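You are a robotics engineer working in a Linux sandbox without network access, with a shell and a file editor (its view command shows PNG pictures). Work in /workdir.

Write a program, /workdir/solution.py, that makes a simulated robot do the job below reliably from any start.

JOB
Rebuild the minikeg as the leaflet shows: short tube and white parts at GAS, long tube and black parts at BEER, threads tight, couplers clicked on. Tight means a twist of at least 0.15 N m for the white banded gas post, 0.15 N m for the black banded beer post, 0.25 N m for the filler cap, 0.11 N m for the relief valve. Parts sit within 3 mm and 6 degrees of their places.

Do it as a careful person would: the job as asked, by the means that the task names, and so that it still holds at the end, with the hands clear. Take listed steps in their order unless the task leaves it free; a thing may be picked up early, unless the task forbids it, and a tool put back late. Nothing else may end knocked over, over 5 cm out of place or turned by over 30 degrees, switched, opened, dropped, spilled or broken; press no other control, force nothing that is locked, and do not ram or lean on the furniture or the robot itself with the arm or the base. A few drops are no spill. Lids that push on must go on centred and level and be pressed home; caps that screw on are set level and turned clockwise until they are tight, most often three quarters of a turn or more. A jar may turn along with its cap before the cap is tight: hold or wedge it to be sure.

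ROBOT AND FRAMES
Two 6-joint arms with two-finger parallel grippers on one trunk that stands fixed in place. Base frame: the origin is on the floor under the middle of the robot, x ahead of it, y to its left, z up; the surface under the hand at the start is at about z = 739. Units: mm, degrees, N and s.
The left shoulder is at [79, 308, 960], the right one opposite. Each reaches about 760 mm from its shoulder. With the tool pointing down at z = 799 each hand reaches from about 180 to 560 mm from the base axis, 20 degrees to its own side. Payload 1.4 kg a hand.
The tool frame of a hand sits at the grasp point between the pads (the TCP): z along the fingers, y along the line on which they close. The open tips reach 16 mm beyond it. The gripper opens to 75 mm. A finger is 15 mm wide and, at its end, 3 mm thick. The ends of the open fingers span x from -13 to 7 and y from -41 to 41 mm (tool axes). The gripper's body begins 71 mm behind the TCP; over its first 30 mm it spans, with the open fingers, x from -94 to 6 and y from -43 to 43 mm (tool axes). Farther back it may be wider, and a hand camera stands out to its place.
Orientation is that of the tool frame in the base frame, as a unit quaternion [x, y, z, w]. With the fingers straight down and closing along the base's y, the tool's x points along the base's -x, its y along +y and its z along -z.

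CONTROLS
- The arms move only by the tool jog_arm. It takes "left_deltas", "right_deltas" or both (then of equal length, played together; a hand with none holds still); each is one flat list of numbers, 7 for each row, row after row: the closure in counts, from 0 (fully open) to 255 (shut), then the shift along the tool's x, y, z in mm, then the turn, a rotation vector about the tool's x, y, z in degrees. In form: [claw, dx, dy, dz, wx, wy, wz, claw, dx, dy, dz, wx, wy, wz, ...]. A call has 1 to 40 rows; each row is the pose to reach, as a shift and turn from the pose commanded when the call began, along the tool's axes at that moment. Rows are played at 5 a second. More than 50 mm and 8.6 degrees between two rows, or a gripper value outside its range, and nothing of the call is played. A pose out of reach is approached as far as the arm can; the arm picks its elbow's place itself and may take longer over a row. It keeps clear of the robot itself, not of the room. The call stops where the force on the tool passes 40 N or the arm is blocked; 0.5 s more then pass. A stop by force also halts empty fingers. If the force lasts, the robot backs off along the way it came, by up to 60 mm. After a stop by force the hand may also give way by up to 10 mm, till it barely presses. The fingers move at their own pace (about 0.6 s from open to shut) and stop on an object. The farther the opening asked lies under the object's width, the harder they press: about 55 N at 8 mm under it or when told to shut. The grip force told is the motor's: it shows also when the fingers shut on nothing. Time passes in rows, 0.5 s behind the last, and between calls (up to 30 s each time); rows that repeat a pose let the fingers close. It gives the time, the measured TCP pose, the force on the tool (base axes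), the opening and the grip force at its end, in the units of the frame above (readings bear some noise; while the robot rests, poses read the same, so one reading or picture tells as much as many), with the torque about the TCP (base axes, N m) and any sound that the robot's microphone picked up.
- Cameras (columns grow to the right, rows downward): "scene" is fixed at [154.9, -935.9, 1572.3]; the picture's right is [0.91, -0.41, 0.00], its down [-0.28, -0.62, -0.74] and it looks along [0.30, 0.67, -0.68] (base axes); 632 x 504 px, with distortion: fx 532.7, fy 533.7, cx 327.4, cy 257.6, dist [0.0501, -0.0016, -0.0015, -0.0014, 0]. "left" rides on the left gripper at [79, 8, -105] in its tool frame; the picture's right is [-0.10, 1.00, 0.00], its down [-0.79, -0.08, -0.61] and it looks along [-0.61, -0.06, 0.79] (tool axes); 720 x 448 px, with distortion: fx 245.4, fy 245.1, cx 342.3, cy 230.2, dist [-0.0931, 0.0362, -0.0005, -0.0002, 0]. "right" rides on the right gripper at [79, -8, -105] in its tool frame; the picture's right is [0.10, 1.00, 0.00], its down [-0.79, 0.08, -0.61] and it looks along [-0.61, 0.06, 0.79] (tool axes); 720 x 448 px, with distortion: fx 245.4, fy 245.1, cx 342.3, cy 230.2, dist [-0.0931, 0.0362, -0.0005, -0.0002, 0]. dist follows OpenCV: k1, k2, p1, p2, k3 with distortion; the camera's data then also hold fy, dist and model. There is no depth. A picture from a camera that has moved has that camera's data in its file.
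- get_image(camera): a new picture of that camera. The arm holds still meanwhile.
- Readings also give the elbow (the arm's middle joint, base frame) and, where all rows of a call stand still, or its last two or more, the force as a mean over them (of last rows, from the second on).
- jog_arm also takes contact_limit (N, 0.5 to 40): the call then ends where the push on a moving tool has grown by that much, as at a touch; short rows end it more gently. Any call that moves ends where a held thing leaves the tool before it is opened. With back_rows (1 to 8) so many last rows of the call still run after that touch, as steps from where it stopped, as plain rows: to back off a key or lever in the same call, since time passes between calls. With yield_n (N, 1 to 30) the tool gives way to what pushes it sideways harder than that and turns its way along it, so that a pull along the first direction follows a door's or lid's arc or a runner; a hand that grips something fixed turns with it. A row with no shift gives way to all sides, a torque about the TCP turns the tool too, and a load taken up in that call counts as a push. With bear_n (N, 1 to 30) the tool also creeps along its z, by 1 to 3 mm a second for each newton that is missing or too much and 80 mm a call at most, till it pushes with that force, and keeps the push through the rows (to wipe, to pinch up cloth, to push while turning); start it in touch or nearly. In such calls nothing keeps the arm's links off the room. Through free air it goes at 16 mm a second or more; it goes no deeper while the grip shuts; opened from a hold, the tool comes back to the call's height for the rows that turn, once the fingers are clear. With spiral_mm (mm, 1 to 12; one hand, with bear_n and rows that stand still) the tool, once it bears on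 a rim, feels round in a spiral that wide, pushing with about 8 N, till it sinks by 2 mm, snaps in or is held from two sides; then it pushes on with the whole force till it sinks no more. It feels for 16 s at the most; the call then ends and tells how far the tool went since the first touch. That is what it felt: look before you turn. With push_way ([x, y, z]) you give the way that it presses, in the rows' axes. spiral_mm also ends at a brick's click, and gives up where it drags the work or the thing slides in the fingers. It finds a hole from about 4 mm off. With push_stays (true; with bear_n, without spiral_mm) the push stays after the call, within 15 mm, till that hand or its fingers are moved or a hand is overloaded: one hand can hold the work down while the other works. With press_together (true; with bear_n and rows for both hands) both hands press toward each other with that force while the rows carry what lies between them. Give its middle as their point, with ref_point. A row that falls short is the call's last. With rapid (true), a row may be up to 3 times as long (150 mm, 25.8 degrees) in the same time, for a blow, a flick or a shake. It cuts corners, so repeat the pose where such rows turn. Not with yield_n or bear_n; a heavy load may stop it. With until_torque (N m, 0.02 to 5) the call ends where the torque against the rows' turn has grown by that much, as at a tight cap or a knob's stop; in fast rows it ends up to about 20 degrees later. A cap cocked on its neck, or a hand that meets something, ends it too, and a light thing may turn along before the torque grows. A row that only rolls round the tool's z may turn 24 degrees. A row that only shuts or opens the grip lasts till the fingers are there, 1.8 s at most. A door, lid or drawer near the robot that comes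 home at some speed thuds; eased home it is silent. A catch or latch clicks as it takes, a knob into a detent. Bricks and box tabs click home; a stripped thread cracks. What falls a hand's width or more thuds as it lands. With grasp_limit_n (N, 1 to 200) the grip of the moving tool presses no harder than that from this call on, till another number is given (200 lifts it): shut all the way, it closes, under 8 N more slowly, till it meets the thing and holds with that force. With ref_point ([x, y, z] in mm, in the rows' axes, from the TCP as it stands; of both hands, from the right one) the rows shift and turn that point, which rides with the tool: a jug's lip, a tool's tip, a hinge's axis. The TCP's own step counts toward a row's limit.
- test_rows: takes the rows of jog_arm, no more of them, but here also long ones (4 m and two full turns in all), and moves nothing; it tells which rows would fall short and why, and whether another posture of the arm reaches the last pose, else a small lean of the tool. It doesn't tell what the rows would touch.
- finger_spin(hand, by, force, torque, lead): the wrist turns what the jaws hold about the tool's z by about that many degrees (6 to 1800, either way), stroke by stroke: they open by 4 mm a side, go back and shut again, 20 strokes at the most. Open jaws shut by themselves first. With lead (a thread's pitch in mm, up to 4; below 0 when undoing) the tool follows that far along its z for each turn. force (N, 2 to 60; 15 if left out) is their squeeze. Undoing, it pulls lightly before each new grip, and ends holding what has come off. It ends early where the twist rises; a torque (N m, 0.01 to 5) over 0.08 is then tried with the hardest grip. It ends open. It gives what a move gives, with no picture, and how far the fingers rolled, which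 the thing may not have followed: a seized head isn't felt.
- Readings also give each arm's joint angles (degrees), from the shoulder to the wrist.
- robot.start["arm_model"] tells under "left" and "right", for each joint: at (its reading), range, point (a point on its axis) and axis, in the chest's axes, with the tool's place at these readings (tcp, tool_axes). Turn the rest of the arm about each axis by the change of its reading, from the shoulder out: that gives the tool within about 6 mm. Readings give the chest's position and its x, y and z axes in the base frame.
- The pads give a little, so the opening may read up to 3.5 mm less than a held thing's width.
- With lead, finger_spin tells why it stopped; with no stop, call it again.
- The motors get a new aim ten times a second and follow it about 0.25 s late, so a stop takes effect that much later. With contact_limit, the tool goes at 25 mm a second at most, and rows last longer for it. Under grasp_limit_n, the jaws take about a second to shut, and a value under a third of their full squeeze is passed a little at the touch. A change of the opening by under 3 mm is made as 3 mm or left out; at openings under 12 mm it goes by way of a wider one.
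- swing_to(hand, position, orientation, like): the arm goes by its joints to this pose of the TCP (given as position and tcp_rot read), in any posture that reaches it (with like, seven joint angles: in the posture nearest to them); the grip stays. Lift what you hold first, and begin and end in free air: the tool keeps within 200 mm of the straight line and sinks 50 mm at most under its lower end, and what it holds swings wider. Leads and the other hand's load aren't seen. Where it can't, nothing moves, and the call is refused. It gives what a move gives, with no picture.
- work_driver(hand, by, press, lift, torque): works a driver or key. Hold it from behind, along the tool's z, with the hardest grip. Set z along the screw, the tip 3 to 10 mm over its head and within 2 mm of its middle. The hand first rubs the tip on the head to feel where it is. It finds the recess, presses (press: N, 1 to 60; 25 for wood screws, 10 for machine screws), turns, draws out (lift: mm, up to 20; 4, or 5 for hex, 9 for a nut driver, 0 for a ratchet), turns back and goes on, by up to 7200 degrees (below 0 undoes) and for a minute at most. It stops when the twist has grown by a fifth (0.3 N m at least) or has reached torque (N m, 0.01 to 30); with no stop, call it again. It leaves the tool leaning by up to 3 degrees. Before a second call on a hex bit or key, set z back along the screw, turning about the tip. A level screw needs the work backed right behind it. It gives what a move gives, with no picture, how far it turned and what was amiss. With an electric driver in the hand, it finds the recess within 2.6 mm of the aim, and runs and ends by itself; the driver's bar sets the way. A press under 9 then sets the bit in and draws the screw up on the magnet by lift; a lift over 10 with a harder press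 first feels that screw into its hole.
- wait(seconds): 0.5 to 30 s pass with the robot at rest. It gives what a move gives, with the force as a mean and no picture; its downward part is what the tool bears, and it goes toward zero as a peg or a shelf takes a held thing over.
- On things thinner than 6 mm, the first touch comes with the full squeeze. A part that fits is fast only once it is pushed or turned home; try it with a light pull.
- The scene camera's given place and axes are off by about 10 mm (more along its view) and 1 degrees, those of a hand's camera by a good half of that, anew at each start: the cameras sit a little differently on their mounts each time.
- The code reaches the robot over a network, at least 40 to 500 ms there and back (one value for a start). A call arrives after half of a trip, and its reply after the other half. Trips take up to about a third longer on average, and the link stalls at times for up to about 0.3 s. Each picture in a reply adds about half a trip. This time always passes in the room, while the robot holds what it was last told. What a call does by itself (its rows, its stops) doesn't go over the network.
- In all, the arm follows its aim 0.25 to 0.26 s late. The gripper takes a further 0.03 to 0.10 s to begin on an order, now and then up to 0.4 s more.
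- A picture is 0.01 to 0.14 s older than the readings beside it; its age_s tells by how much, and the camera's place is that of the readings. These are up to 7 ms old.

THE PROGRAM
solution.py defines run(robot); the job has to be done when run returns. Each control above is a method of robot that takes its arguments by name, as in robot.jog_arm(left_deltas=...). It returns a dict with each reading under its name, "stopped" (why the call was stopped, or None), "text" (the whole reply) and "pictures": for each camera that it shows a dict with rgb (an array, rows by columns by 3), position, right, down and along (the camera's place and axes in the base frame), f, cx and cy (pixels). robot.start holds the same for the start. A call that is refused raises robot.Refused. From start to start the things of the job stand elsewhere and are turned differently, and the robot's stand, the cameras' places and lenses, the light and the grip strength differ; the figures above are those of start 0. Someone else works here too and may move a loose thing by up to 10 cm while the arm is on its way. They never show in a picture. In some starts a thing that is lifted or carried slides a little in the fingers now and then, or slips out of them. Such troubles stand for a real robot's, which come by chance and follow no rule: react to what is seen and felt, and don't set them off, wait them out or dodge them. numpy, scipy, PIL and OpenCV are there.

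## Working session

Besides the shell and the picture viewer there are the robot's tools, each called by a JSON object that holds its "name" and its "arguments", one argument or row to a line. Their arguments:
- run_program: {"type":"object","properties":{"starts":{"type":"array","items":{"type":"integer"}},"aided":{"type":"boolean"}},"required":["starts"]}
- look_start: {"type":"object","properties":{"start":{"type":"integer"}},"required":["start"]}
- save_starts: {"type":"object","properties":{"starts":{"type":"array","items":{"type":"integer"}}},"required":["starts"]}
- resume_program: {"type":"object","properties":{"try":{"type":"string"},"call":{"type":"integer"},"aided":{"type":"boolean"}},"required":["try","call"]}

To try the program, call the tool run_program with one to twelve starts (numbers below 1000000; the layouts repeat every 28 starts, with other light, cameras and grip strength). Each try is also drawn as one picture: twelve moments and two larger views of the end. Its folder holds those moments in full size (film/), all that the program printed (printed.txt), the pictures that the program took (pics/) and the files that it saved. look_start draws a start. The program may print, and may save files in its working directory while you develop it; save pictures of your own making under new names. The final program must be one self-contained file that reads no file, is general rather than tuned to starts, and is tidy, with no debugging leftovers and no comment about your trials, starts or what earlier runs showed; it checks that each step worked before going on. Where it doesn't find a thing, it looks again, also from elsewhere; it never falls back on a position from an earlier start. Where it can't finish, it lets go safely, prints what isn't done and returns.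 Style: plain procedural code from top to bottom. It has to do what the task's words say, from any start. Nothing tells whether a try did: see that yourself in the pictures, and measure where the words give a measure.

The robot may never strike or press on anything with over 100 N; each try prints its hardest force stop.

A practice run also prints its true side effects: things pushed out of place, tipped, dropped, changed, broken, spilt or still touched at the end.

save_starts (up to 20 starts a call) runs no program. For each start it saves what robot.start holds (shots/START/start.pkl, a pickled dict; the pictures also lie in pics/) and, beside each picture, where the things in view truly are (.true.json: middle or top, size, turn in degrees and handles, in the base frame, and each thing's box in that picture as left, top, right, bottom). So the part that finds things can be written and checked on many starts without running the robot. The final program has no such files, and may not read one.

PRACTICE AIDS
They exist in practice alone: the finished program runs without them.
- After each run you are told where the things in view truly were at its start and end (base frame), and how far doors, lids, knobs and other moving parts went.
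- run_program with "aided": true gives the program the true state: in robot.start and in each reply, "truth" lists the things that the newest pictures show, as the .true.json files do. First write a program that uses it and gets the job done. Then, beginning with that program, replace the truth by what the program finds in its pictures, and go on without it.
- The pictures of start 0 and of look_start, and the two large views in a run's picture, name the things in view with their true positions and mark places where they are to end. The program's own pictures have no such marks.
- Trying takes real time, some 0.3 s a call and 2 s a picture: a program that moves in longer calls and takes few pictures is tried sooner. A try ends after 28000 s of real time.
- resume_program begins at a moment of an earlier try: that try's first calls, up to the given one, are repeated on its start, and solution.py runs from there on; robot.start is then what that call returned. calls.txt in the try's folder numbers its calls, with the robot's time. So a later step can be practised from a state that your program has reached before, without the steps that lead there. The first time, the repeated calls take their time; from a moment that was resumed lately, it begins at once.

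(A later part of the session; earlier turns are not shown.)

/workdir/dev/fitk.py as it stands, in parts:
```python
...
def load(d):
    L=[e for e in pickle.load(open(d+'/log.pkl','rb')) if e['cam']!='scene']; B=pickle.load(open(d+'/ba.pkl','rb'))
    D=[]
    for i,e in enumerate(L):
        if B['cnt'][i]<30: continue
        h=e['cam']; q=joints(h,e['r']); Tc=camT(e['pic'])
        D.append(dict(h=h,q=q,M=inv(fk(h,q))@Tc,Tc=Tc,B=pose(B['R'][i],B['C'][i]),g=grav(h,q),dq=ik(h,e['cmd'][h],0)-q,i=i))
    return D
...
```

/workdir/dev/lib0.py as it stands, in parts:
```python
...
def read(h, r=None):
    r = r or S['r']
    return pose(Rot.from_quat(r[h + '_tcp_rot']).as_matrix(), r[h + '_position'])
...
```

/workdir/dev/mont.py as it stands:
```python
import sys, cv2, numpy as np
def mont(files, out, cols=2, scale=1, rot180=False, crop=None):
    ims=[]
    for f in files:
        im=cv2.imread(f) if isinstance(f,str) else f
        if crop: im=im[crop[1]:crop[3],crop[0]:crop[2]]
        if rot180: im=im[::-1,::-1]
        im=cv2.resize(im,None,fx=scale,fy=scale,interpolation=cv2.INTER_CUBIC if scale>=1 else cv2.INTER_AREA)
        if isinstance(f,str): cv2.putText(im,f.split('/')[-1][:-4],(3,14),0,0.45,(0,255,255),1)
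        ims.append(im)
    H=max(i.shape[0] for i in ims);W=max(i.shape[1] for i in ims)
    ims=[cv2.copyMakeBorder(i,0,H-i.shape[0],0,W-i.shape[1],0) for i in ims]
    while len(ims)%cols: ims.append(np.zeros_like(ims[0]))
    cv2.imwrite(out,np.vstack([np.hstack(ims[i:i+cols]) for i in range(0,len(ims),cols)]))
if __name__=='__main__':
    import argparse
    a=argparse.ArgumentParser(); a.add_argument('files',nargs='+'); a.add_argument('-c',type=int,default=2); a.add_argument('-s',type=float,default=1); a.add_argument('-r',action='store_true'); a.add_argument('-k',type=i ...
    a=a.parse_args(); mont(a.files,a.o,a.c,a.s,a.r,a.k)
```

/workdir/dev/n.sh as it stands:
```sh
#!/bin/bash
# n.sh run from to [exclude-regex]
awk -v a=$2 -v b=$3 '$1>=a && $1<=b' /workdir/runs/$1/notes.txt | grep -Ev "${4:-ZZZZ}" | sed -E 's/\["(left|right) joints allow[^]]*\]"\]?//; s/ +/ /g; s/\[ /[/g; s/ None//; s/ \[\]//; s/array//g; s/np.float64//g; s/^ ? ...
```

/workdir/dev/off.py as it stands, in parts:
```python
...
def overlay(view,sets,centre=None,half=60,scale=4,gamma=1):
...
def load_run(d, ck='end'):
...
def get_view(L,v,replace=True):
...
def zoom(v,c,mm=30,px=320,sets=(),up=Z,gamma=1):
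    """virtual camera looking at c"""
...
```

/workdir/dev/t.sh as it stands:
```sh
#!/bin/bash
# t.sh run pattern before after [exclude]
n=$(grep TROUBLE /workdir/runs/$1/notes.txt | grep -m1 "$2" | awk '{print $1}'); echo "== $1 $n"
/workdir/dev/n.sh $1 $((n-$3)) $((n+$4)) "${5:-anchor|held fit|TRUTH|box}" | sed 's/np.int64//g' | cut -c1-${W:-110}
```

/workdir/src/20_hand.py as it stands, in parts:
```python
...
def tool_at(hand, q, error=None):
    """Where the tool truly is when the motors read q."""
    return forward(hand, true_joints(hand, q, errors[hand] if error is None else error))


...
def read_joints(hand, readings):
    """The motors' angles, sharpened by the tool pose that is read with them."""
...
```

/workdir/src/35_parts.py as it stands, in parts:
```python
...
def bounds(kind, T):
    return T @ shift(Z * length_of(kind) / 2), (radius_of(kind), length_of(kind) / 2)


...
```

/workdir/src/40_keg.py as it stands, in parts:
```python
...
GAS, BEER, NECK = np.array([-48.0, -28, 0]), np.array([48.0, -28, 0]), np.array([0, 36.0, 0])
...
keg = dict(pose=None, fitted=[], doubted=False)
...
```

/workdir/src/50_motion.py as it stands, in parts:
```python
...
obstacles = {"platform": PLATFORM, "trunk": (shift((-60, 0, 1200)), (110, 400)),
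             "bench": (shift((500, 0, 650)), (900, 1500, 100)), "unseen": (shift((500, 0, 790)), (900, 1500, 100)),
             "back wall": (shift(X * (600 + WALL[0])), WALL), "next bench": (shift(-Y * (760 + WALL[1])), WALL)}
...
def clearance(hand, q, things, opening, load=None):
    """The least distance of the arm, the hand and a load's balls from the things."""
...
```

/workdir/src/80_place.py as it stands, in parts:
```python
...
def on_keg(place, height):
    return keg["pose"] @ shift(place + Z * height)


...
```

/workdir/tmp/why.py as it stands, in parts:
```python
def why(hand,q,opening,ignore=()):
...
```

```bash
cd /workdir; dev/n.sh 068_start308 0 230 "anchor|held fit|TRUTH|box" | sed 's/np.int64//g' | head -40; echo; n=$(grep -m1 "CHECKPOINT gas post" runs/068_start310/notes.txt | awk '{print $1}'); dev/n.sh 068_start310 $n 475 "anchor|box" | sed 's/np.int64//g; s/\[.head.*//' | tail -42
```

```text
66 room -3.50 190.00 550.00
66 survey 30 [[464. 305. 751.]
67 survey 30 [[464. 305. 751.]
67 CHECKPOINT survey
67 MAP ring 2 cap 4 beer co 4 valve 2 gas pos 3 gas cou 4 beer po 6 gas pop 5 long tu 5 beer po 3 short t 5
67 PLAN short tube ('left', ([-62, 0]), (9.3)) ('left', ([-62, 0]), (9.3))
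70 pick fit short tube 11.45 [-6.14 1.9 0.1 0. -0.26 0.72]
70 TROUBLE the short tube isn't where it was
87 LID short tube 6 -52.56
121 survey 16 ['long tube'] [[469. 305. 751.]
135 survey 22 ['long tube'] [[469. 305. 751.]
187 survey 46 ['long tube'] [[619. 174. 744.]
187 PLAN short tube (None, (0), inf) ('left', ([116., -5., -2., 0., 1., 0.]), (6.2))
191 pick fit short tube 20.49 [-3.21 1.65 -0.37 -0. 0.17 -3.98]
194 pick fit short tube 19.62 [-0.11 0.8 -0.3 -0. 0.26 0.02]
198 pick miss 0.60
199 at grasp [-1.92 -0.92 -1.16 0.26 0.49 -0.03] width 6.10
205 PLAN short tube ('left', ([-55, 0]), (6.2)) ('left', ([-55, 0]), (6.2))
208 pick fit short tube 13.39 [5.63 1.73 -0.8 0. 0.06 0.41]
211 pick fit short tube 21.67 [-0.34 0.53 -0.31 0. -0.12 -0.15]
218 pick miss 0.73
219 at grasp [-0.46 -0.38 -0.3 -0.46 0.53 -0.37] width 6.20
226 versus short tube end [-48.24 -26.46 23.93] tilt 1/1 err [-0.39 -0.97 -0.08]

331 inspect gas post 67/-0.1 67/0.1
331 versus gas post end [-48.18 -28.28 -0.06] tilt 1/0 err [0.32 -0.31 -0.56]
331 CHECKPOINT gas post
333 inspect poppet 40/9.8 40/10.2 42/10.8 42/11.0 42/11.0 41/11.0
333 versus poppet end [47.92 -27.63 9.85] tilt 0/0 err [1. 0.07 1.35]
333 PLAN beer post ('right', ([64]), (13.6)) ('left', ([-60., 4., -1., 1., -0., -1.]), (8.3))
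337 pick fit beer post 57.74 [-0.07 -0.2 -0.35 0. 1.05 0.09]
340 pick fit beer post 73.10 [-0.6 0.62 -0.49 0. -0.02 0.07]
343 pick miss 0.94
344 at grasp [-1.92 0.46 0.13 -1.01 -0.42 0.13] width 24.40
351 PLAN beer post ('right', ([-42, 0]), (8.3)) ('right', ([-42, 0]), (8.3))
355 pick fit beer post 64.78 [5.7 -0.58 -1.86 -0. 11.46 -4.61]
358 pick fit beer post 71.34 [-0.72 -0.14 -0.13 0. -0.92 -0.02]
361 pick miss 0.48
362 at grasp [-0.46 -0.24 -0.46 0.35 -0.18 0.3 ] width 23.70
369 held fit 52.49 [0.46 -0.28 -0.18 -1.06 0.64 -2.57]
369 versus beer post end [49.27 -26.32 53.49] tilt 2/3 err [0.24 -0.13 -1.03]
381 RELOCATE [1. 0.46 -0.59 0.21 -0. -0.68]
388 held fit 56.51 [0.44 0.03 -0.63 -0.12 0.35 -0.37]
388 versus beer post end [46.41 -28.37 51.68] tilt 0/1 err [-0.19 0.65 0.18]
393 held fit 64.79 [-0.76 0.1 0.46 -0.16 -0.87 -0.1 ]
393 versus beer post end [49.02 -28.02 17.56] tilt 1/1 err [0.72 0.83 -0.94]
398 lower 5 tip [1.16 -0.58 11.49] axis [-0.62 -0.93] F [-0.4, 0.3, 3.3] w 23.70
400 held fit 64.40 [-0.14 0.08 0.1 -0.15 -0.19 -0.13]
400 versus beer post end [48.69 -28.22 11.65] tilt 1/1 err [0.45 0.61 -0.86]
401 lower 4 tip [0.96 -0.34 11.23] axis [-0.34 -1.13] F [0.0, 0.8, 4.0] w 23.70
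406 inspect beer post 76/6.2 76/6.3
406 versus beer post end [47.61 -26.96 6.16] tilt 7/8 err [0.25 1. -1.5 ]
406 CHECKPOINT in beer post
418 RELOCATE [-1.59 -0.2 0.07 0.07 0.27 0.08]
418 stroke right 10 20.00
424 TROUBLE the fingers miss the beer post
439 RELOCATE [0.26 0.3 -0.2 0.12 0.08 0. ]
439 stroke right 10 20.00
445 TROUBLE the fingers miss the beer post
464 RELOCATE [-0.68 -0.26 0.07 -0.06 0.08 0.11]
464 stroke right 10 20.00
471 TROUBLE the fingers miss the beer post
471 GIVE UP Traceback (most recent call last):
475 CHECKPOINT end
```

```bash
cd /workdir; dev/t.sh 068_start318 "valve hasn" 45 0 "anchor|box" | sed 's/\[.head.*//'
```

```text
== 068_start318 1145
1102 PLAN valve ('right', ([-55, 0]), (9.3)) ('right', ([-55, 0]), (9.3))
1105 pick fit valve 123.14 [-4.26 2.66 -0.69 0. -0.19 0.54]
1108 pick fit valve 117.70 [-0.14 -0.89 -0.37 -0. -0.17 0.92]
1113 pick miss 1.40
1114 at grasp [2.24 -3.24 -0.5 0.69 1.06 0.22] width 19.60
1121 held fit 317.88 [0.7 -0.24 -1.91 -0.14 0.31 -0.03]
1121 versus valve end [0.33 35.77 50.55] tilt 1/1 err [-0.29 -0.13 0.55]
1127 held fit 324.54 [-0.39 -0.01 0.21 -0.13 -1.41 -0.1 ]
1127 versus valve end [-0.2 36.66 38.31] tilt 2/2 err [-0.47 0.39 0.29]
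1131 lower 29 tip [0.13 -0.35 32.62] axis [1.06 -1.19] F [-0.5, -1.0, 3.3] w 19.60
1133 held fit 329.63 [0.18 0.08 -0.18 -0.09 0.85 0.02]
1133 versus valve end [0.28 35.52 32.67] tilt 1/1 err [-0.06 -0.25 -0.33]
1137 inspect valve -38/29.3 -39/35.5 -3/37.8 -15/40.4 -3/38.0 -8/38.7
1141 inspect valve
1145 inspect valve -8/32.4 -0/35.2 9/30.1 9/30.0 -0/31.5 7/30.2
1145 TROUBLE the valve hasn't stayed in its place
```

```bash
cd /workdir; cat > tmp/tr.py <<'EOF'
# tr.py run name from to : changes of a thing's true place
import pickle,sys
L=pickle.load(open('/workdir/runs/%s/log.pkl'%sys.argv[1],'rb')); last=None
for c in L['calls']:
    if int(sys.argv[3])<=c['n']<=int(sys.argv[4]):
        ts=[(t['centre'],t['yaw'],t['tilt']) for t in c['r'].get('truth') or [] if sys.argv[2] in t['name']]
        if ts and ts!=last: print(c['n'],ts,'(last seen %s)'%(seen if last else None)); last=ts
        if ts: seen=c['n']
EOF
python3 tmp/tr.py 068_start308 "long beer" 0 260; python3 tmp/tr.py 068_start308 "short gas" 0 200;  python3 tmp/tr.py 068_start308 "rack" 0 200; cat dev/cl.py | head -12; python3 dev/cl.py 068_start308 66 76 left | cut -c1-170; echo; python3 tmp/tr.py 068_start310 "beer post" 398 475; python3 tmp/tr.py 068_start310 "poppet" 398 475; python3 dev/cl.py 068_start310 401 425 right | cut -c1-150; echo; python3 tmp/tr.py 068_start318 "relief" 1130 2203; python3 dev/cl.py 068_start318 1130 1137 right | cut -c1-170
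```

```text
1 [([542.0, 202.0, 805.0], -81.0, 0)] (last seen None)
69 [([539.0, 199.0, 805.0], -80.0, 5)] (last seen 68)
71 [([538.0, 201.0, 805.0], -71.0, 5)] (last seen 70)
72 [([528.0, 195.0, 832.0], -69.0, 13)] (last seen 71)
73 [([142.0, 301.0, 13.0], 4.0, 84)] (last seen 72)
74 [([144.0, 300.0, -1.0], 11.0, 89)] (last seen 73)
1 [([618.0, 175.0, 739.0], 110.0, 87)] (last seen None)
199 [([617.0, 177.0, 739.0], 104.0, 87)] (last seen 198)
200 [([597.0, 170.0, 774.0], 105.0, 87)] (last seen 199)
1 [([548.0, 171.0, 752.0], -81.0, 0)] (last seen None)
69 [([547.0, 170.0, 752.0], -81.0, 1)] (last seen 66)
72 [([548.0, 170.0, 752.0], -81.0, 0)] (last seen 71)
200 [([543.0, 169.0, 752.0], -84.0, 0)] (last seen 199)
# cl.py run from to hand : calls with tool pose relative to first (tool axes y; base xyz)
exec(open('/workdir/dev/off.py').read())
L=load_run(sys.argv[1]); a,b=int(sys.argv[2]),int(sys.argv[3]); h=sys.argv[4]; T0=None
for c,d in zip(L['calls'],L['calls'][1:]):
    r=c['r']
    if a<=c['n']<=b and 'clock' in r and c['name']!='get_image':
        q=read_joints(h,r); T=tool_at(h,q)@shift(Z*12); T0=T if T0 is None else T0
        print(c['n'],'%.1f'%r['clock'],' '.join('%s=%s'%(k[:5],v) for k,v in c['kw'].items()),(T-T0)[:3,3].round(1),'y %.1f'%((T-T0)[:3,3]@T0[:3,1]),'lead',(d['aim'][h]-q).round(1),'w',r[h+'_gripper_width'],r[h+'_grip_force'],'F',r[h+'_force'],r['stopped'] or '',r.get('heard') or '')
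67 123.4 right=12 rapid=True [0. 0. 0.] y 0.0 lead [ 0.6 -0.3  0.9 -0.1 -0.1  0.7] w 75.0 0.1 F [1.5, 1.0, 3.4]  
68 154.4 left_=1 [-0.4  0.3 -0.8] y 0.5 lead [ 0.5 -0.3  0.7 -0.  -0.   0.6] w 55.0 0.1 F [2.5, -0.1, 2.5]  
69 157.8 left_=13 rapid=True [ 314.2 -207.7 -298.5] y -298.0 lead [-0.3  1.3 -1.  -0.  -0.  -0.5] w 55.0 0.1 F [-5.1, 0.7, 0.3]  
71 159.9 left_=1 [ 314.5 -205.9 -297.9] y -296.4 lead [-0.5  1.4 -1.  -0.1  0.  -0.5] w 69.0 0.1 F [0.0, -0.6, -0.2]  
72 162.0 left_=7 [ 295.3 -214.2 -263.2] y -298.3 lead [-0.2 -1.5  1.1  0.1 -0.3 -0.1] w 69.0 0.2 F [7.3, -1.9, -0.9]  
73 165.1 left_=12 rapid=True [ 3.   2.4 -0.9] y 1.2 lead [ 0.1 -0.8  1.1 -0.4  0.3  0.2] w 69.0 0.0 F [2.6, -0.5, 3.7]  thud
74 166.0 right=1 [ 3.   2.4 -0.9] y 1.2 lead [ 0.1 -0.8  1.1 -0.4  0.3  0.2] w 69.0 0.1 F [2.6, -0.7, 2.7]  thud
75 169.3 left_=13 rapid=True [   7.  -444.3 -173.1] y -413.9 lead [-0.1  1.1 -0.9 -0.3  0.4 -0.3] w 69.0 0.1 F [-4.5, 4.8, -0.8]  

398 [([517.0, -142.0, 906.0], 79.0, 1)] (last seen None)
403 [([518.0, -141.0, 901.0], 81.0, 8)] (last seen 402)
409 [([484.0, -158.0, 885.0], 123.0, 100)] (last seen 408)
421 [([486.0, -157.0, 885.0], 114.0, 90)] (last seen 420)
422 [([486.0, -156.0, 886.0], 114.0, 90)] (last seen 421)
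424 [([483.0, -162.0, 885.0], 131.0, 100)] (last seen 423)
442 [([485.0, -166.0, 885.0], 102.0, 90)] (last seen 441)
443 [([485.0, -167.0, 885.0], 103.0, 90)] (last seen 442)
444 [([485.0, -167.0, 885.0], 101.0, 90)] (last seen 443)
445 [([486.0, -166.0, 885.0], 95.0, 90)] (last seen 444)
468 [([485.0, -169.0, 885.0], 93.0, 90)] (last seen 467)
471 [([485.0, -168.0, 885.0], 93.0, 90)] (last seen 470)
398 [([515.0, -142.0, 895.0], -68.0, 0), ([455.0, -215.0, 895.0], -80.0, 0)] (last seen None)
403 [([516.0, -142.0, 895.0], -64.0, 0), ([455.0, -216.0, 895.0], -80.0, 0)] (last seen 402)
409 [([491.0, -155.0, 883.0], -66.0, 94), ([455.0, -216.0, 895.0], -80.0, 0)] (last seen 408)
421 [([493.0, -154.0, 883.0], -69.0, 84), ([455.0, -216.0, 895.0], -80.0, 0)] (last seen 420)
423 [([493.0, -153.0, 883.0], -69.0, 84), ([455.0, -216.0, 895.0], -80.0, 0)] (last seen 422)
424 [([490.0, -158.0, 883.0], -60.0, 94), ([455.0, -216.0, 895.0], -80.0, 0)] (last seen 423)
442 [([492.0, -165.0, 883.0], -81.0, 84), ([455.0, -216.0, 895.0], -80.0, 0)] (last seen 441)
443 [([492.0, -165.0, 883.0], -80.0, 84), ([455.0, -216.0, 895.0], -80.0, 0)] (last seen 442)
444 [([492.0, -165.0, 883.0], -82.0, 84), ([455.0, -216.0, 895.0], -80.0, 0)] (last seen 443)
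445 [([493.0, -166.0, 883.0], -87.0, 84), ([455.0, -216.0, 895.0], -80.0, 0)] (last seen 444)
468 [([493.0, -168.0, 883.0], -89.0, 84), ([455.0, -216.0, 895.0], -80.0, 0)] (last seen 467)
401 849.2 right=4 [0. 0. 0.] y 0.0 lead [ 0.   1.   1.6 -1.7 -0.1  0.3] w 23.7 59.8 F [0.0, 0.8, 4.0]  
402 850.5 right=2 [-0.4 -0.4  1. ] y 0.6 lead [-0.   0.1  0.  -0.3 -0.1  0. ] w 23.7 59.9 F [-3.6, -3.1, -0.5]  
403 852.6 right=1 [1.  1.4 2.2] y -1.6 lead [-0.1  0.2  0.1  0.3 -0.1 -0.1] w 39.6 0.0 F [-1.1, -0.4, -0.8]  
404 854.9 right=7 [ 1.7  1.6 46.1] y -2.5 lead [-0.1 -1.1 -0.   0.  -0.  -0.1] w 39.6 0.0 F [0.1, -0.2, -3.0]  
407 860.8 right=15 rapid=True [-288.5 -317.6  189. ] y 415.2 lead [-0.4 -0.1  0.5 -0.3 -0.1  0.2] w 39.6 0.0 F [2.5, -0.5, 3.9]  
408 861.8 left_=1 [-288.5 -317.6  189. ] y 415.2 lead [-0.4 -0.1  0.5 -0.3 -0.1  0.1] w 39.6 0.1 F [3.8, -0.3, 3.4]  
409 865.0 left_=10 rapid=True [-288.6 -317.6  189. ] y 415.2 lead [-0.4 -0.1  0.5 -0.3 -0.1  0.1] w 39.6 0.2 F [2.8, -1.1, 4.4]  
411 867.1 left_=4 rapid=True [-288.6 -317.5  189. ] y 415.2 lead [-0.4 -0.1  0.5 -0.3 -0.1  0.1] w 39.6 0.1 F [2.6, -0.2, 4.4]  
413 871.6 left_=13 rapid=True [-288.5 -317.6  189. ] y 415.2 lead [-0.4 -0.1  0.5 -0.3 -0.1  0.1] w 39.6 0.1 F [3.0, 0.4, 3.7]  
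414 873.3 right=1 [-288.4 -317.4  189. ] y 415.0 lead [-0.5 -0.1  0.5 -0.3 -0.2  0.2] w 74.8 0.0 F [-0.1, 0.1, -0.3]  
415 876.0 right=9 rapid=True [ -86.8 -132.9  107.5] y 145.3 lead [ 0.2  1.2 -0.8  0.4 -0.5  0.1] w 74.8 0.1 F [-7.1, -0.3, -3.5]  
417 878.4 right=5 rapid=True [-127.8  -78.9   83.2] y 149.7 lead [ 0.2 -0.8  0.8 -0.5  0.4  0.6] w 74.8 0.0 F [4.5, 0.8, 2.2]  
419 880.9 right=1 [-128.5  -79.    83.9] y 150.4 lead [ 0.2 -0.4  0.5 -0.4  0.3  0.2] w 39.6 0.2 F [4.7, 0.5, 2.3]  
420 883.8 right=10 rapid=True [ 0.8 -1.2 38.7] y -0.2 lead [ 0.1  0.6  0.2  0.1 -0.6 -0.5] w 39.6 0.2 F [-9.2, -2.6, -3.3]  
421 886.0 right=7 [ 1.5 -0.9  5.4] y -0.8 lead [ 0.1  0.6  1.4 -1.2 -0.3 -0.1] w 39.8 0.3 F [0.7, 0.4, 5.2]  
422 887.3 right=2 [0.7 0.4 4.8] y -0.8 lead [ 0.1  1.8  0.9  0.3 -0.1 -0.2] w 39.6 0.0 F [-5.8, -0.9, 3.9]  
423 888.5 right=2 [1.  0.3 4.3] y -1.0 lead [ 0.1  2.6  1.  -0.   0.3 -0.2] w 39.8 0.0 F [-7.2, -1.4, 5.3]  
424 890.0 right=1 grasp=200 [-0.3  2.4 -5.9] y -1.0 lead [-0.   1.1  1.4 -0.1  0.9 -0.2] w 0.0 46.3 F [-0.9, -0.1, 3.5]  
425 891.1 left_=1 [-0.3  2.4 -5.9] y -1.0 lead [-0.   1.1  1.4 -0.1  0.9 -0.2] w 0.0 45.4 F [-0.4, -0.2, 4.6]  

1130 [([403.0, -182.0, 926.0], -174.0, 2)] (last seen None)
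1131 [([403.0, -182.0, 919.0], -174.0, 1)] (last seen 1130)
1134 [([60.0, 473.0, 574.0], -23.0, 107)] (last seen 1133)
1135 [([-251.0, 183.0, 10.0], -33.0, 90)] (last seen 1134)
1130 2460.6 right=2 [0. 0. 0.] y 0.0 lead [-0.1 -0.3  0.   0.3 -0.5  0. ] w 19.6 40.2 F [0.4, 0.2, -1.1]  
1131 2462.5 right=6 [ 0.2 -0.1 -7.4] y 0.0 lead [ 0.   1.   0.6 -0.8  0.3 -0.1] w 19.6 40.5 F [-0.5, -1.0, 3.3]  
1134 2465.6 right=1 [ 0.3 -0.5 -7.7] y 0.2 lead [ 0.1  1.   0.5 -0.7  0.3 -0.1] w 34.6 0.0 F [0.5, -0.1, 3.0]  thud, thud, thud, thud
1135 2467.6 right=7 [ 0.3 -0.4 39.6] y 1.1 lead [ 0.1 -0.6 -0.4  0.2  0.1  0.1] w 34.6 0.0 F [-1.0, 0.8, -2.6]  thud
```

```bash
cd /workdir; cat tmp/why.py; cat > tmp/q.py <<'EOF'
exec(open('/workdir/dev/off.py').read())
exec(open("/workdir/tmp/why.py").read())
L=load_run('068_start308','survey')
print(obstacles['long tube'][0][:3,3],obstacles['long tube'][1],keg['pose'][:3,3])
for c in L['calls']:
    if c['n'] in (69,71,72):
        q=read_joints('left',c['r']); print(c['n'],tool_at('left',q)[:3,3],why('left',q,c['r']['left_gripper_width'],('short tube',)))
ims=[overlay(get_view(L,70,False),[],scale=1)]
L=load_run('068_start318','cap')
for n in (1132,1133):
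    v=get_view(L,n,False); ims.append(zoom(v,on_keg(NECK,45)[:3,3],60,448,[]))
cv2.imwrite('tmp/a.png',np.hstack([cv2.resize(i,(i.shape[1]*448//i.shape[0],448)) for i in ims]))
EOF
python3 tmp/q.py; grep -h "lower 29" runs/06[58]_*/notes.txt runs/05[57]_*/notes.txt | sed -E 's/.*tip \[ *([^]]*)\].*F (\[[^]]*\]).*/\1/' | awk '{printf "%.1f ", $3}'; echo; dev/t.sh 055_start224 "poppet hasn" 24 0 "anchor|box|inspect" | sed 's/\[.head.*//' | tail -6
```

```text
def why(hand,q,opening,ignore=()):
    T=tool_at(hand,q); arm=arm_balls(hand,q); out={}
    th={k:v for k,v in obstacles.items() if k not in ignore}
    for i,(K,r,lo,hi) in enumerate(keg_cylinders(keg['pose'])): th['keg%d'%i]=(K@shift(Z*((lo+hi)/2+3*(hi>0))),(r,(hi-lo)/2))
    for k,o in th.items():
        d=distance_to(o,hand_points(T,opening)); out['hand-'+k+str(HAND_POINTS[d.argmin(),:3].round())]=d.min()
        d=distance_to(o,arm[3:,:3])-arm[3:,3]; out['arm%d-'%(d.argmin()+3)+k]=d.min()
    d=distance_to(PLATFORM,hand_points(forward(hand,q),opening)); out['guard'+str(HAND_POINTS[d.argmin(),:3].round())]=d.min()-PLATFORM_GUARD
    return ' | '.join('%s %.0f'%(' '.join(k.split()),v) for k,v in sorted(out.items(),key=lambda e:e[1])[:3])
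[540.33 203.95 809.06] (np.float64(7.0), np.float64(65.0)) [ 306.81 -129.27  867.07]
69 [588.35 166.64 802.43] hand-long tube[ 8. 27. -53.] -5 | hand-rack[ 4. 3. 16.] 15 | hand-gas poppet[-0. -0. 16.] 27
71 [588.66 168.4  803.03] hand-long tube[ 7. 23. -54.] -1 | hand-rack[ 4. 3. 16.] 16 | hand-gas poppet[-0. -0. 16.] 26
72 [569.55 160.   837.7 ] hand-long tube[ 6. 12. -24.] 0 | hand-rack[ 4. -3. 16.] 50 | hand-gas poppet[-11. 0. 16.] 66
32.4 33.5 33.7 30.6 30.3 30.9 30.9 33.6 33.3 32.0 30.6 32.8 32.5 34.6 33.0 30.4 30.4 32.6 32.4 32.4 31.1 31.2 30.0 33.0 31.0 32.2 32.3 33.2 33.4 33.4 32.7 
205 held fit 49.54 [-0.09 0.1 0.1 0.08 -0.46 -0.06]
205 versus poppet end [47.48 -27.96 18.59] tilt 1/1 err [-0.78 0.1 0.09]
211 lower 7 tip [-0.63 -0.03 10.78] axis [0.24 -0.72] F [0.3, -0.3, 2.0] w 9.60
213 held fit 34.38 [0.38 0.07 -0.07 -0.04 1.75 -0.03]
213 versus poppet end [48.11 -28.88 10.98] tilt 1/0 err [-0.34 -0.41 -0.52]
229 TROUBLE the beer poppet hasn't stayed in its place
```

View /workdir/tmp/a.png

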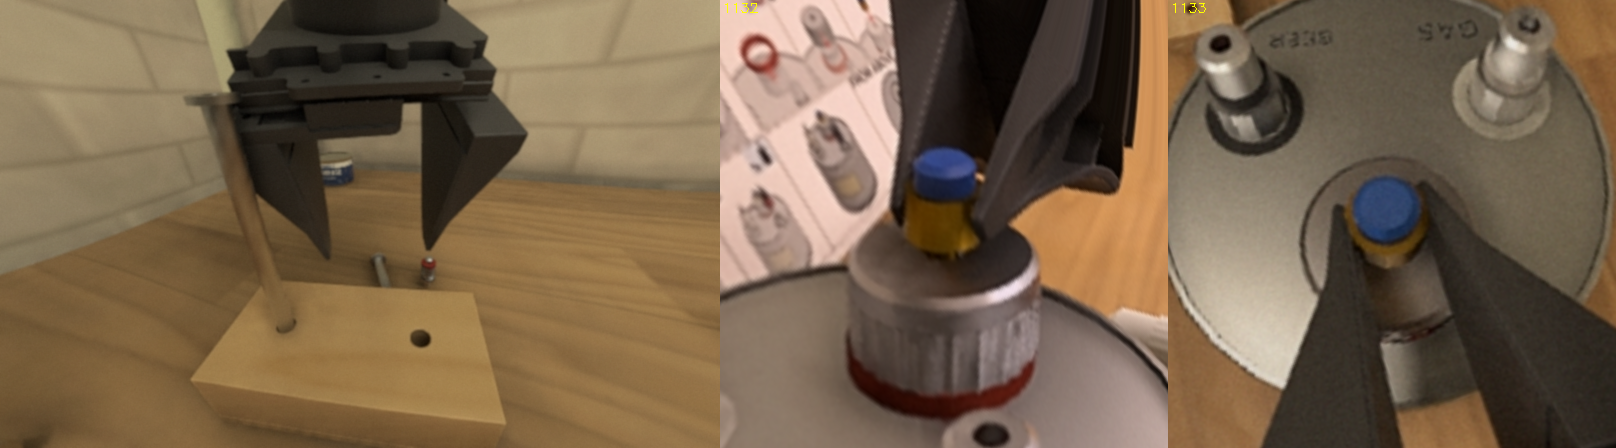

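```bash
cd /workdir; python3 tmp/tr.py 055_start224 poppet 209 218 | cut -c1-150; for h in left right; do python3 dev/cl.py 055_start224 210 215 $h | cut -c1-160; done; cat > solution.py <<'EOF'
def run(robot):
    s=robot.start; h=max(('left','right'),key=lambda h:s[h+'_grip_force']); w=s[h+'_gripper_width']
    def show(r): print(r[h+'_gripper_width'],r[h+'_force'],r['stopped'],r.get('heard'),[(t['centre'],t['tilt']) for t in r.get('truth') or [] if 'valve' in t['name'] and t['centre'][2]>800])
    show(robot.jog_arm(**{h+'_deltas':[255*(1-(max(w,11)+14)/75),0,0,0,0,0,0]}))
    show(robot.wait(seconds=1))
EOF
```

```text
209 [([257.0, -106.0, 895.0], -107.0, 0), ([353.0, -96.0, 885.0], 103.0, 0)] (last seen None)
211 [([257.0, -106.0, 888.0], -107.0, 0), ([353.0, -96.0, 885.0], 103.0, 0)] (last seen 210)
214 [([280.0, 51.0, 738.0], 9.0, 90), ([353.0, -96.0, 885.0], 103.0, 0)] (last seen 213)
215 [([388.0, 67.0, 738.0], 6.0, 90), ([353.0, -96.0, 885.0], 103.0, 0)] (last seen 214)
210 489.4 left_=2 [0. 0. 0.] y 0.0 lead [ 0.1 -0.8  0.1 -0.1  0.8  0. ] w 9.6 29.4 F [-0.2, -0.7, -1.4]  
211 491.6 left_=7 [ 1.   0.3 -8.6] y 1.0 lead [-0.1  0.6  1.1 -1.   0.  -0.1] w 9.6 29.4 F [0.3, -0.3, 2.0]  
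214 494.2 left_=1 [ 1.2 -0.1 -9.1] y 1.0 lead [-0.1  0.6  0.9 -0.7  0.   0. ] w 24.6 0.0 F [0.1, -0.4, 3.0]  thud
215 496.5 left_=7 [ 2.3 -0.6 36.9] y 1.9 lead [ 0.1  0.6 -0.4  0.5  0.   0. ] w 24.6 0.1 F [-3.5, 5.9, -3.4]  
210 489.4 left_=2 [0. 0. 0.] y 0.0 lead [ 0.4  0.4 -0.6 -0.2 -0.5 -0.2] w 75.0 0.0 F [-4.6, -0.1, -2.2]  
211 491.6 left_=7 [ 0.1  0.  -0. ] y -0.1 lead [ 0.4  0.4 -0.6 -0.2 -0.5 -0.2] w 75.0 0.0 F [-4.4, -0.7, -1.7]  
214 494.2 left_=1 [ 0.1  0.  -0. ] y -0.1 lead [ 0.4  0.4 -0.6 -0.2 -0.5 -0.2] w 75.0 0.0 F [-5.3, -0.1, -1.2]  thud
215 496.5 left_=7 [ 0.1  0.  -0. ] y -0.1 lead [ 0.4  0.4 -0.6 -0.2 -0.5 -0.2] w 75.0 0.1 F [-4.7, -1.1, -2.1]  
```

{"name": "resume_program", "arguments": {
  "try": "runs/055_start224",
  "call": 213,
  "aided": true
}}

```text
start 224: the program ran to its end; ended at 495 s after 2 calls; force stops 0; side effects: none; picture: runs/069_start224/film.png
truly, at the start (base frame, mm): minikeg middle [308.0, -129.0, 809.0], turned -174.0 degrees; short gas tube middle [618.0, 175.0, 738.0], turned 110.0 degrees; poppet valve middle [291.0, 188.0, 746.0], turned -104.0 degrees; long beer tube middle [542.0, 202.0, 804.0], turned -81.0 degrees; poppet valve middle [626.0, 143.0, 746.0], turned 164.0 degrees; sealing ring middle [599.0, -226.0, 737.0], turned 83.0 degrees; white banded gas post middle [470.0, -13.0, 746.0], turned -159.0 degrees; gas coupler middle [398.0, -272.0, 747.0], turned 159.0 degrees; black banded beer post middle [464.0, 301.0, 746.0], turned -51.0 degrees; beer coupler middle [355.0, -378.0, 747.0], turned -87.0 degrees; filler cap middle [476.0, -119.0, 747.0], turned -103.0 degrees; relief valve middle [618.0, -48.0, 743.0], turned -91.0 degrees; parts block middle [424.0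, 135.0, 742.0], turned -93.0 degrees; tube rack middle [548.0, 171.0, 751.0], turned -81.0 degrees
truly, at the end (base frame, mm): minikeg middle [308.0, -129.0, 809.0], turned -174.0 degrees; poppet valve middle [257.0, -107.0, 885.0], turned -107.0 degrees; long beer tube middle [257.0, -107.0, 814.0], turned -136.0 degrees; poppet valve middle [353.0, -96.0, 885.0], turned 103.0 degrees; sealing ring middle [599.0, -226.0, 737.0], turned 83.0 degrees; white banded gas post middle [470.0, -13.0, 746.0], turned -159.0 degrees; gas coupler middle [398.0, -272.0, 747.0], turned 159.0 degrees; black banded beer post middle [464.0, 301.0, 746.0], turned -51.0 degrees; beer coupler middle [355.0, -378.0, 747.0], turned -87.0 degrees; filler cap middle [476.0, -119.0, 747.0], turned -103.0 degrees; relief valve middle [618.0, -48.0, 743.0], turned -91.0 degrees; parts block middle [424.0, 135.0, 742.0], turned -93.0 degrees; leaflet middle [645.0, -525.0, 866.0], turned -86.0 degrees; tube rack middle [546.0, 170.0, 751.0], turned -82.0 degrees
24.6 [-0.3, -0.9, 2.0] None None [([257.0, -107.0, 885.0], 0), ([353.0, -96.0, 885.0], 0)]
24.6 [0.8, -0.7, 2.0] None None [([257.0, -107.0, 885.0], 0), ([353.0, -96.0, 885.0], 0)]
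```

```bash
cd /workdir; python3 dev/final.py | tail -1; sed -n 1,15p src/40_keg.py; cat > tmp/q.py <<'EOF'
exec(open('/workdir/dev/off.py').read())
L=load_run('068_start310','in beer post')
post=[bounds('beer post',on_keg(BEER,7.7))]
R={c['n']:c['r'] for c in L['calls']}
for h,a,b in (('right',404,407),('left',408,409)):
    qa,qb=read_joints(h,R[a]),read_joints(h,R[b])
    print(h,'straight joint way, distance to the loose post:',[round(clearance(h,q,post,R[b][h+'_gripper_width'])) for q in np.linspace(qa,qb,40)[:20]])
EOF
python3 tmp/q.py; grep -n "surroundings(" src/*.py | cut -c1-150
```

```text
2434 lines; longest 148

# ---------------------------------------------------------------- the keg, and calibration against it

# The keg's frame lies in the middle of its lid.
GAS, BEER, NECK = np.array([-48.0, -28, 0]), np.array([48.0, -28, 0]), np.array([0, 36.0, 0])
KEG_RADIUS, LID_HEIGHT, STUB_HEIGHT, NECK_HEIGHT = 85.0, 129.0, 15.0, 23.0
# Each fitted part is listed with its kind, its place and the height of its lower end.
keg = dict(pose=None, fitted=[], doubted=False)
sightings = []


def fitted_at(place):
    return [(kind, height) for kind, spot, height in keg["fitted"] if np.array_equal(spot, place)]


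right straight joint way, distance to the loose post: [13, 19, 26, 36, 45, 43, 50, 57, 60, 60, 60, 60, 60, 60, 60, 60, 60, 60, 60, 60]
left straight joint way, distance to the loose post: [60, 60, 60, 60, 60, 60, 60, 54, 45, 36, 28, 19, 11, 4, -4, -12, -9, -1, 7, 14]
src/50_motion.py:74:def surroundings(hand, ignore=(), other_arm=True):
src/50_motion.py:116:    things, load = surroundings(hand), balls_of(held["kind"], held["grip"]) if held else None
src/60_survey.py:9:    things, found = surroundings(hand) + list(more_things), []
src/65_find.py:270:    things = surroundings("left", ("bench", "ring", "unseen"), False)
src/65_find.py:314:        things = surroundings("left", ("bench", "unseen"), False)
src/70_pick.py:99:    things = surroundings(hand, ("bench", name), False) if reachable else []
src/70_pick.py:175:    space = np.min([distance_to(thing, spots) for thing in surroundings("left", ("bench", name), False)], axis=0)
src/70_pick.py:249:    space = clearance(hand, joints_for(hand, backed(plan["tool"]), 0), surroundings(hand), 75)
src/70_pick.py:322:    skin, things = apply(part, FINE_SKINS[kind][:, :3]), {hand: surroundings(hand, (name,), False) for hand in HANDS}
src/80_place.py:232:        things = surroundings(hand, other_arm=False)
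src/90_job.py:20:        if clearance(hand, arms[hand]["q"], surroundings(hand), gap(hand)) < 20:
```

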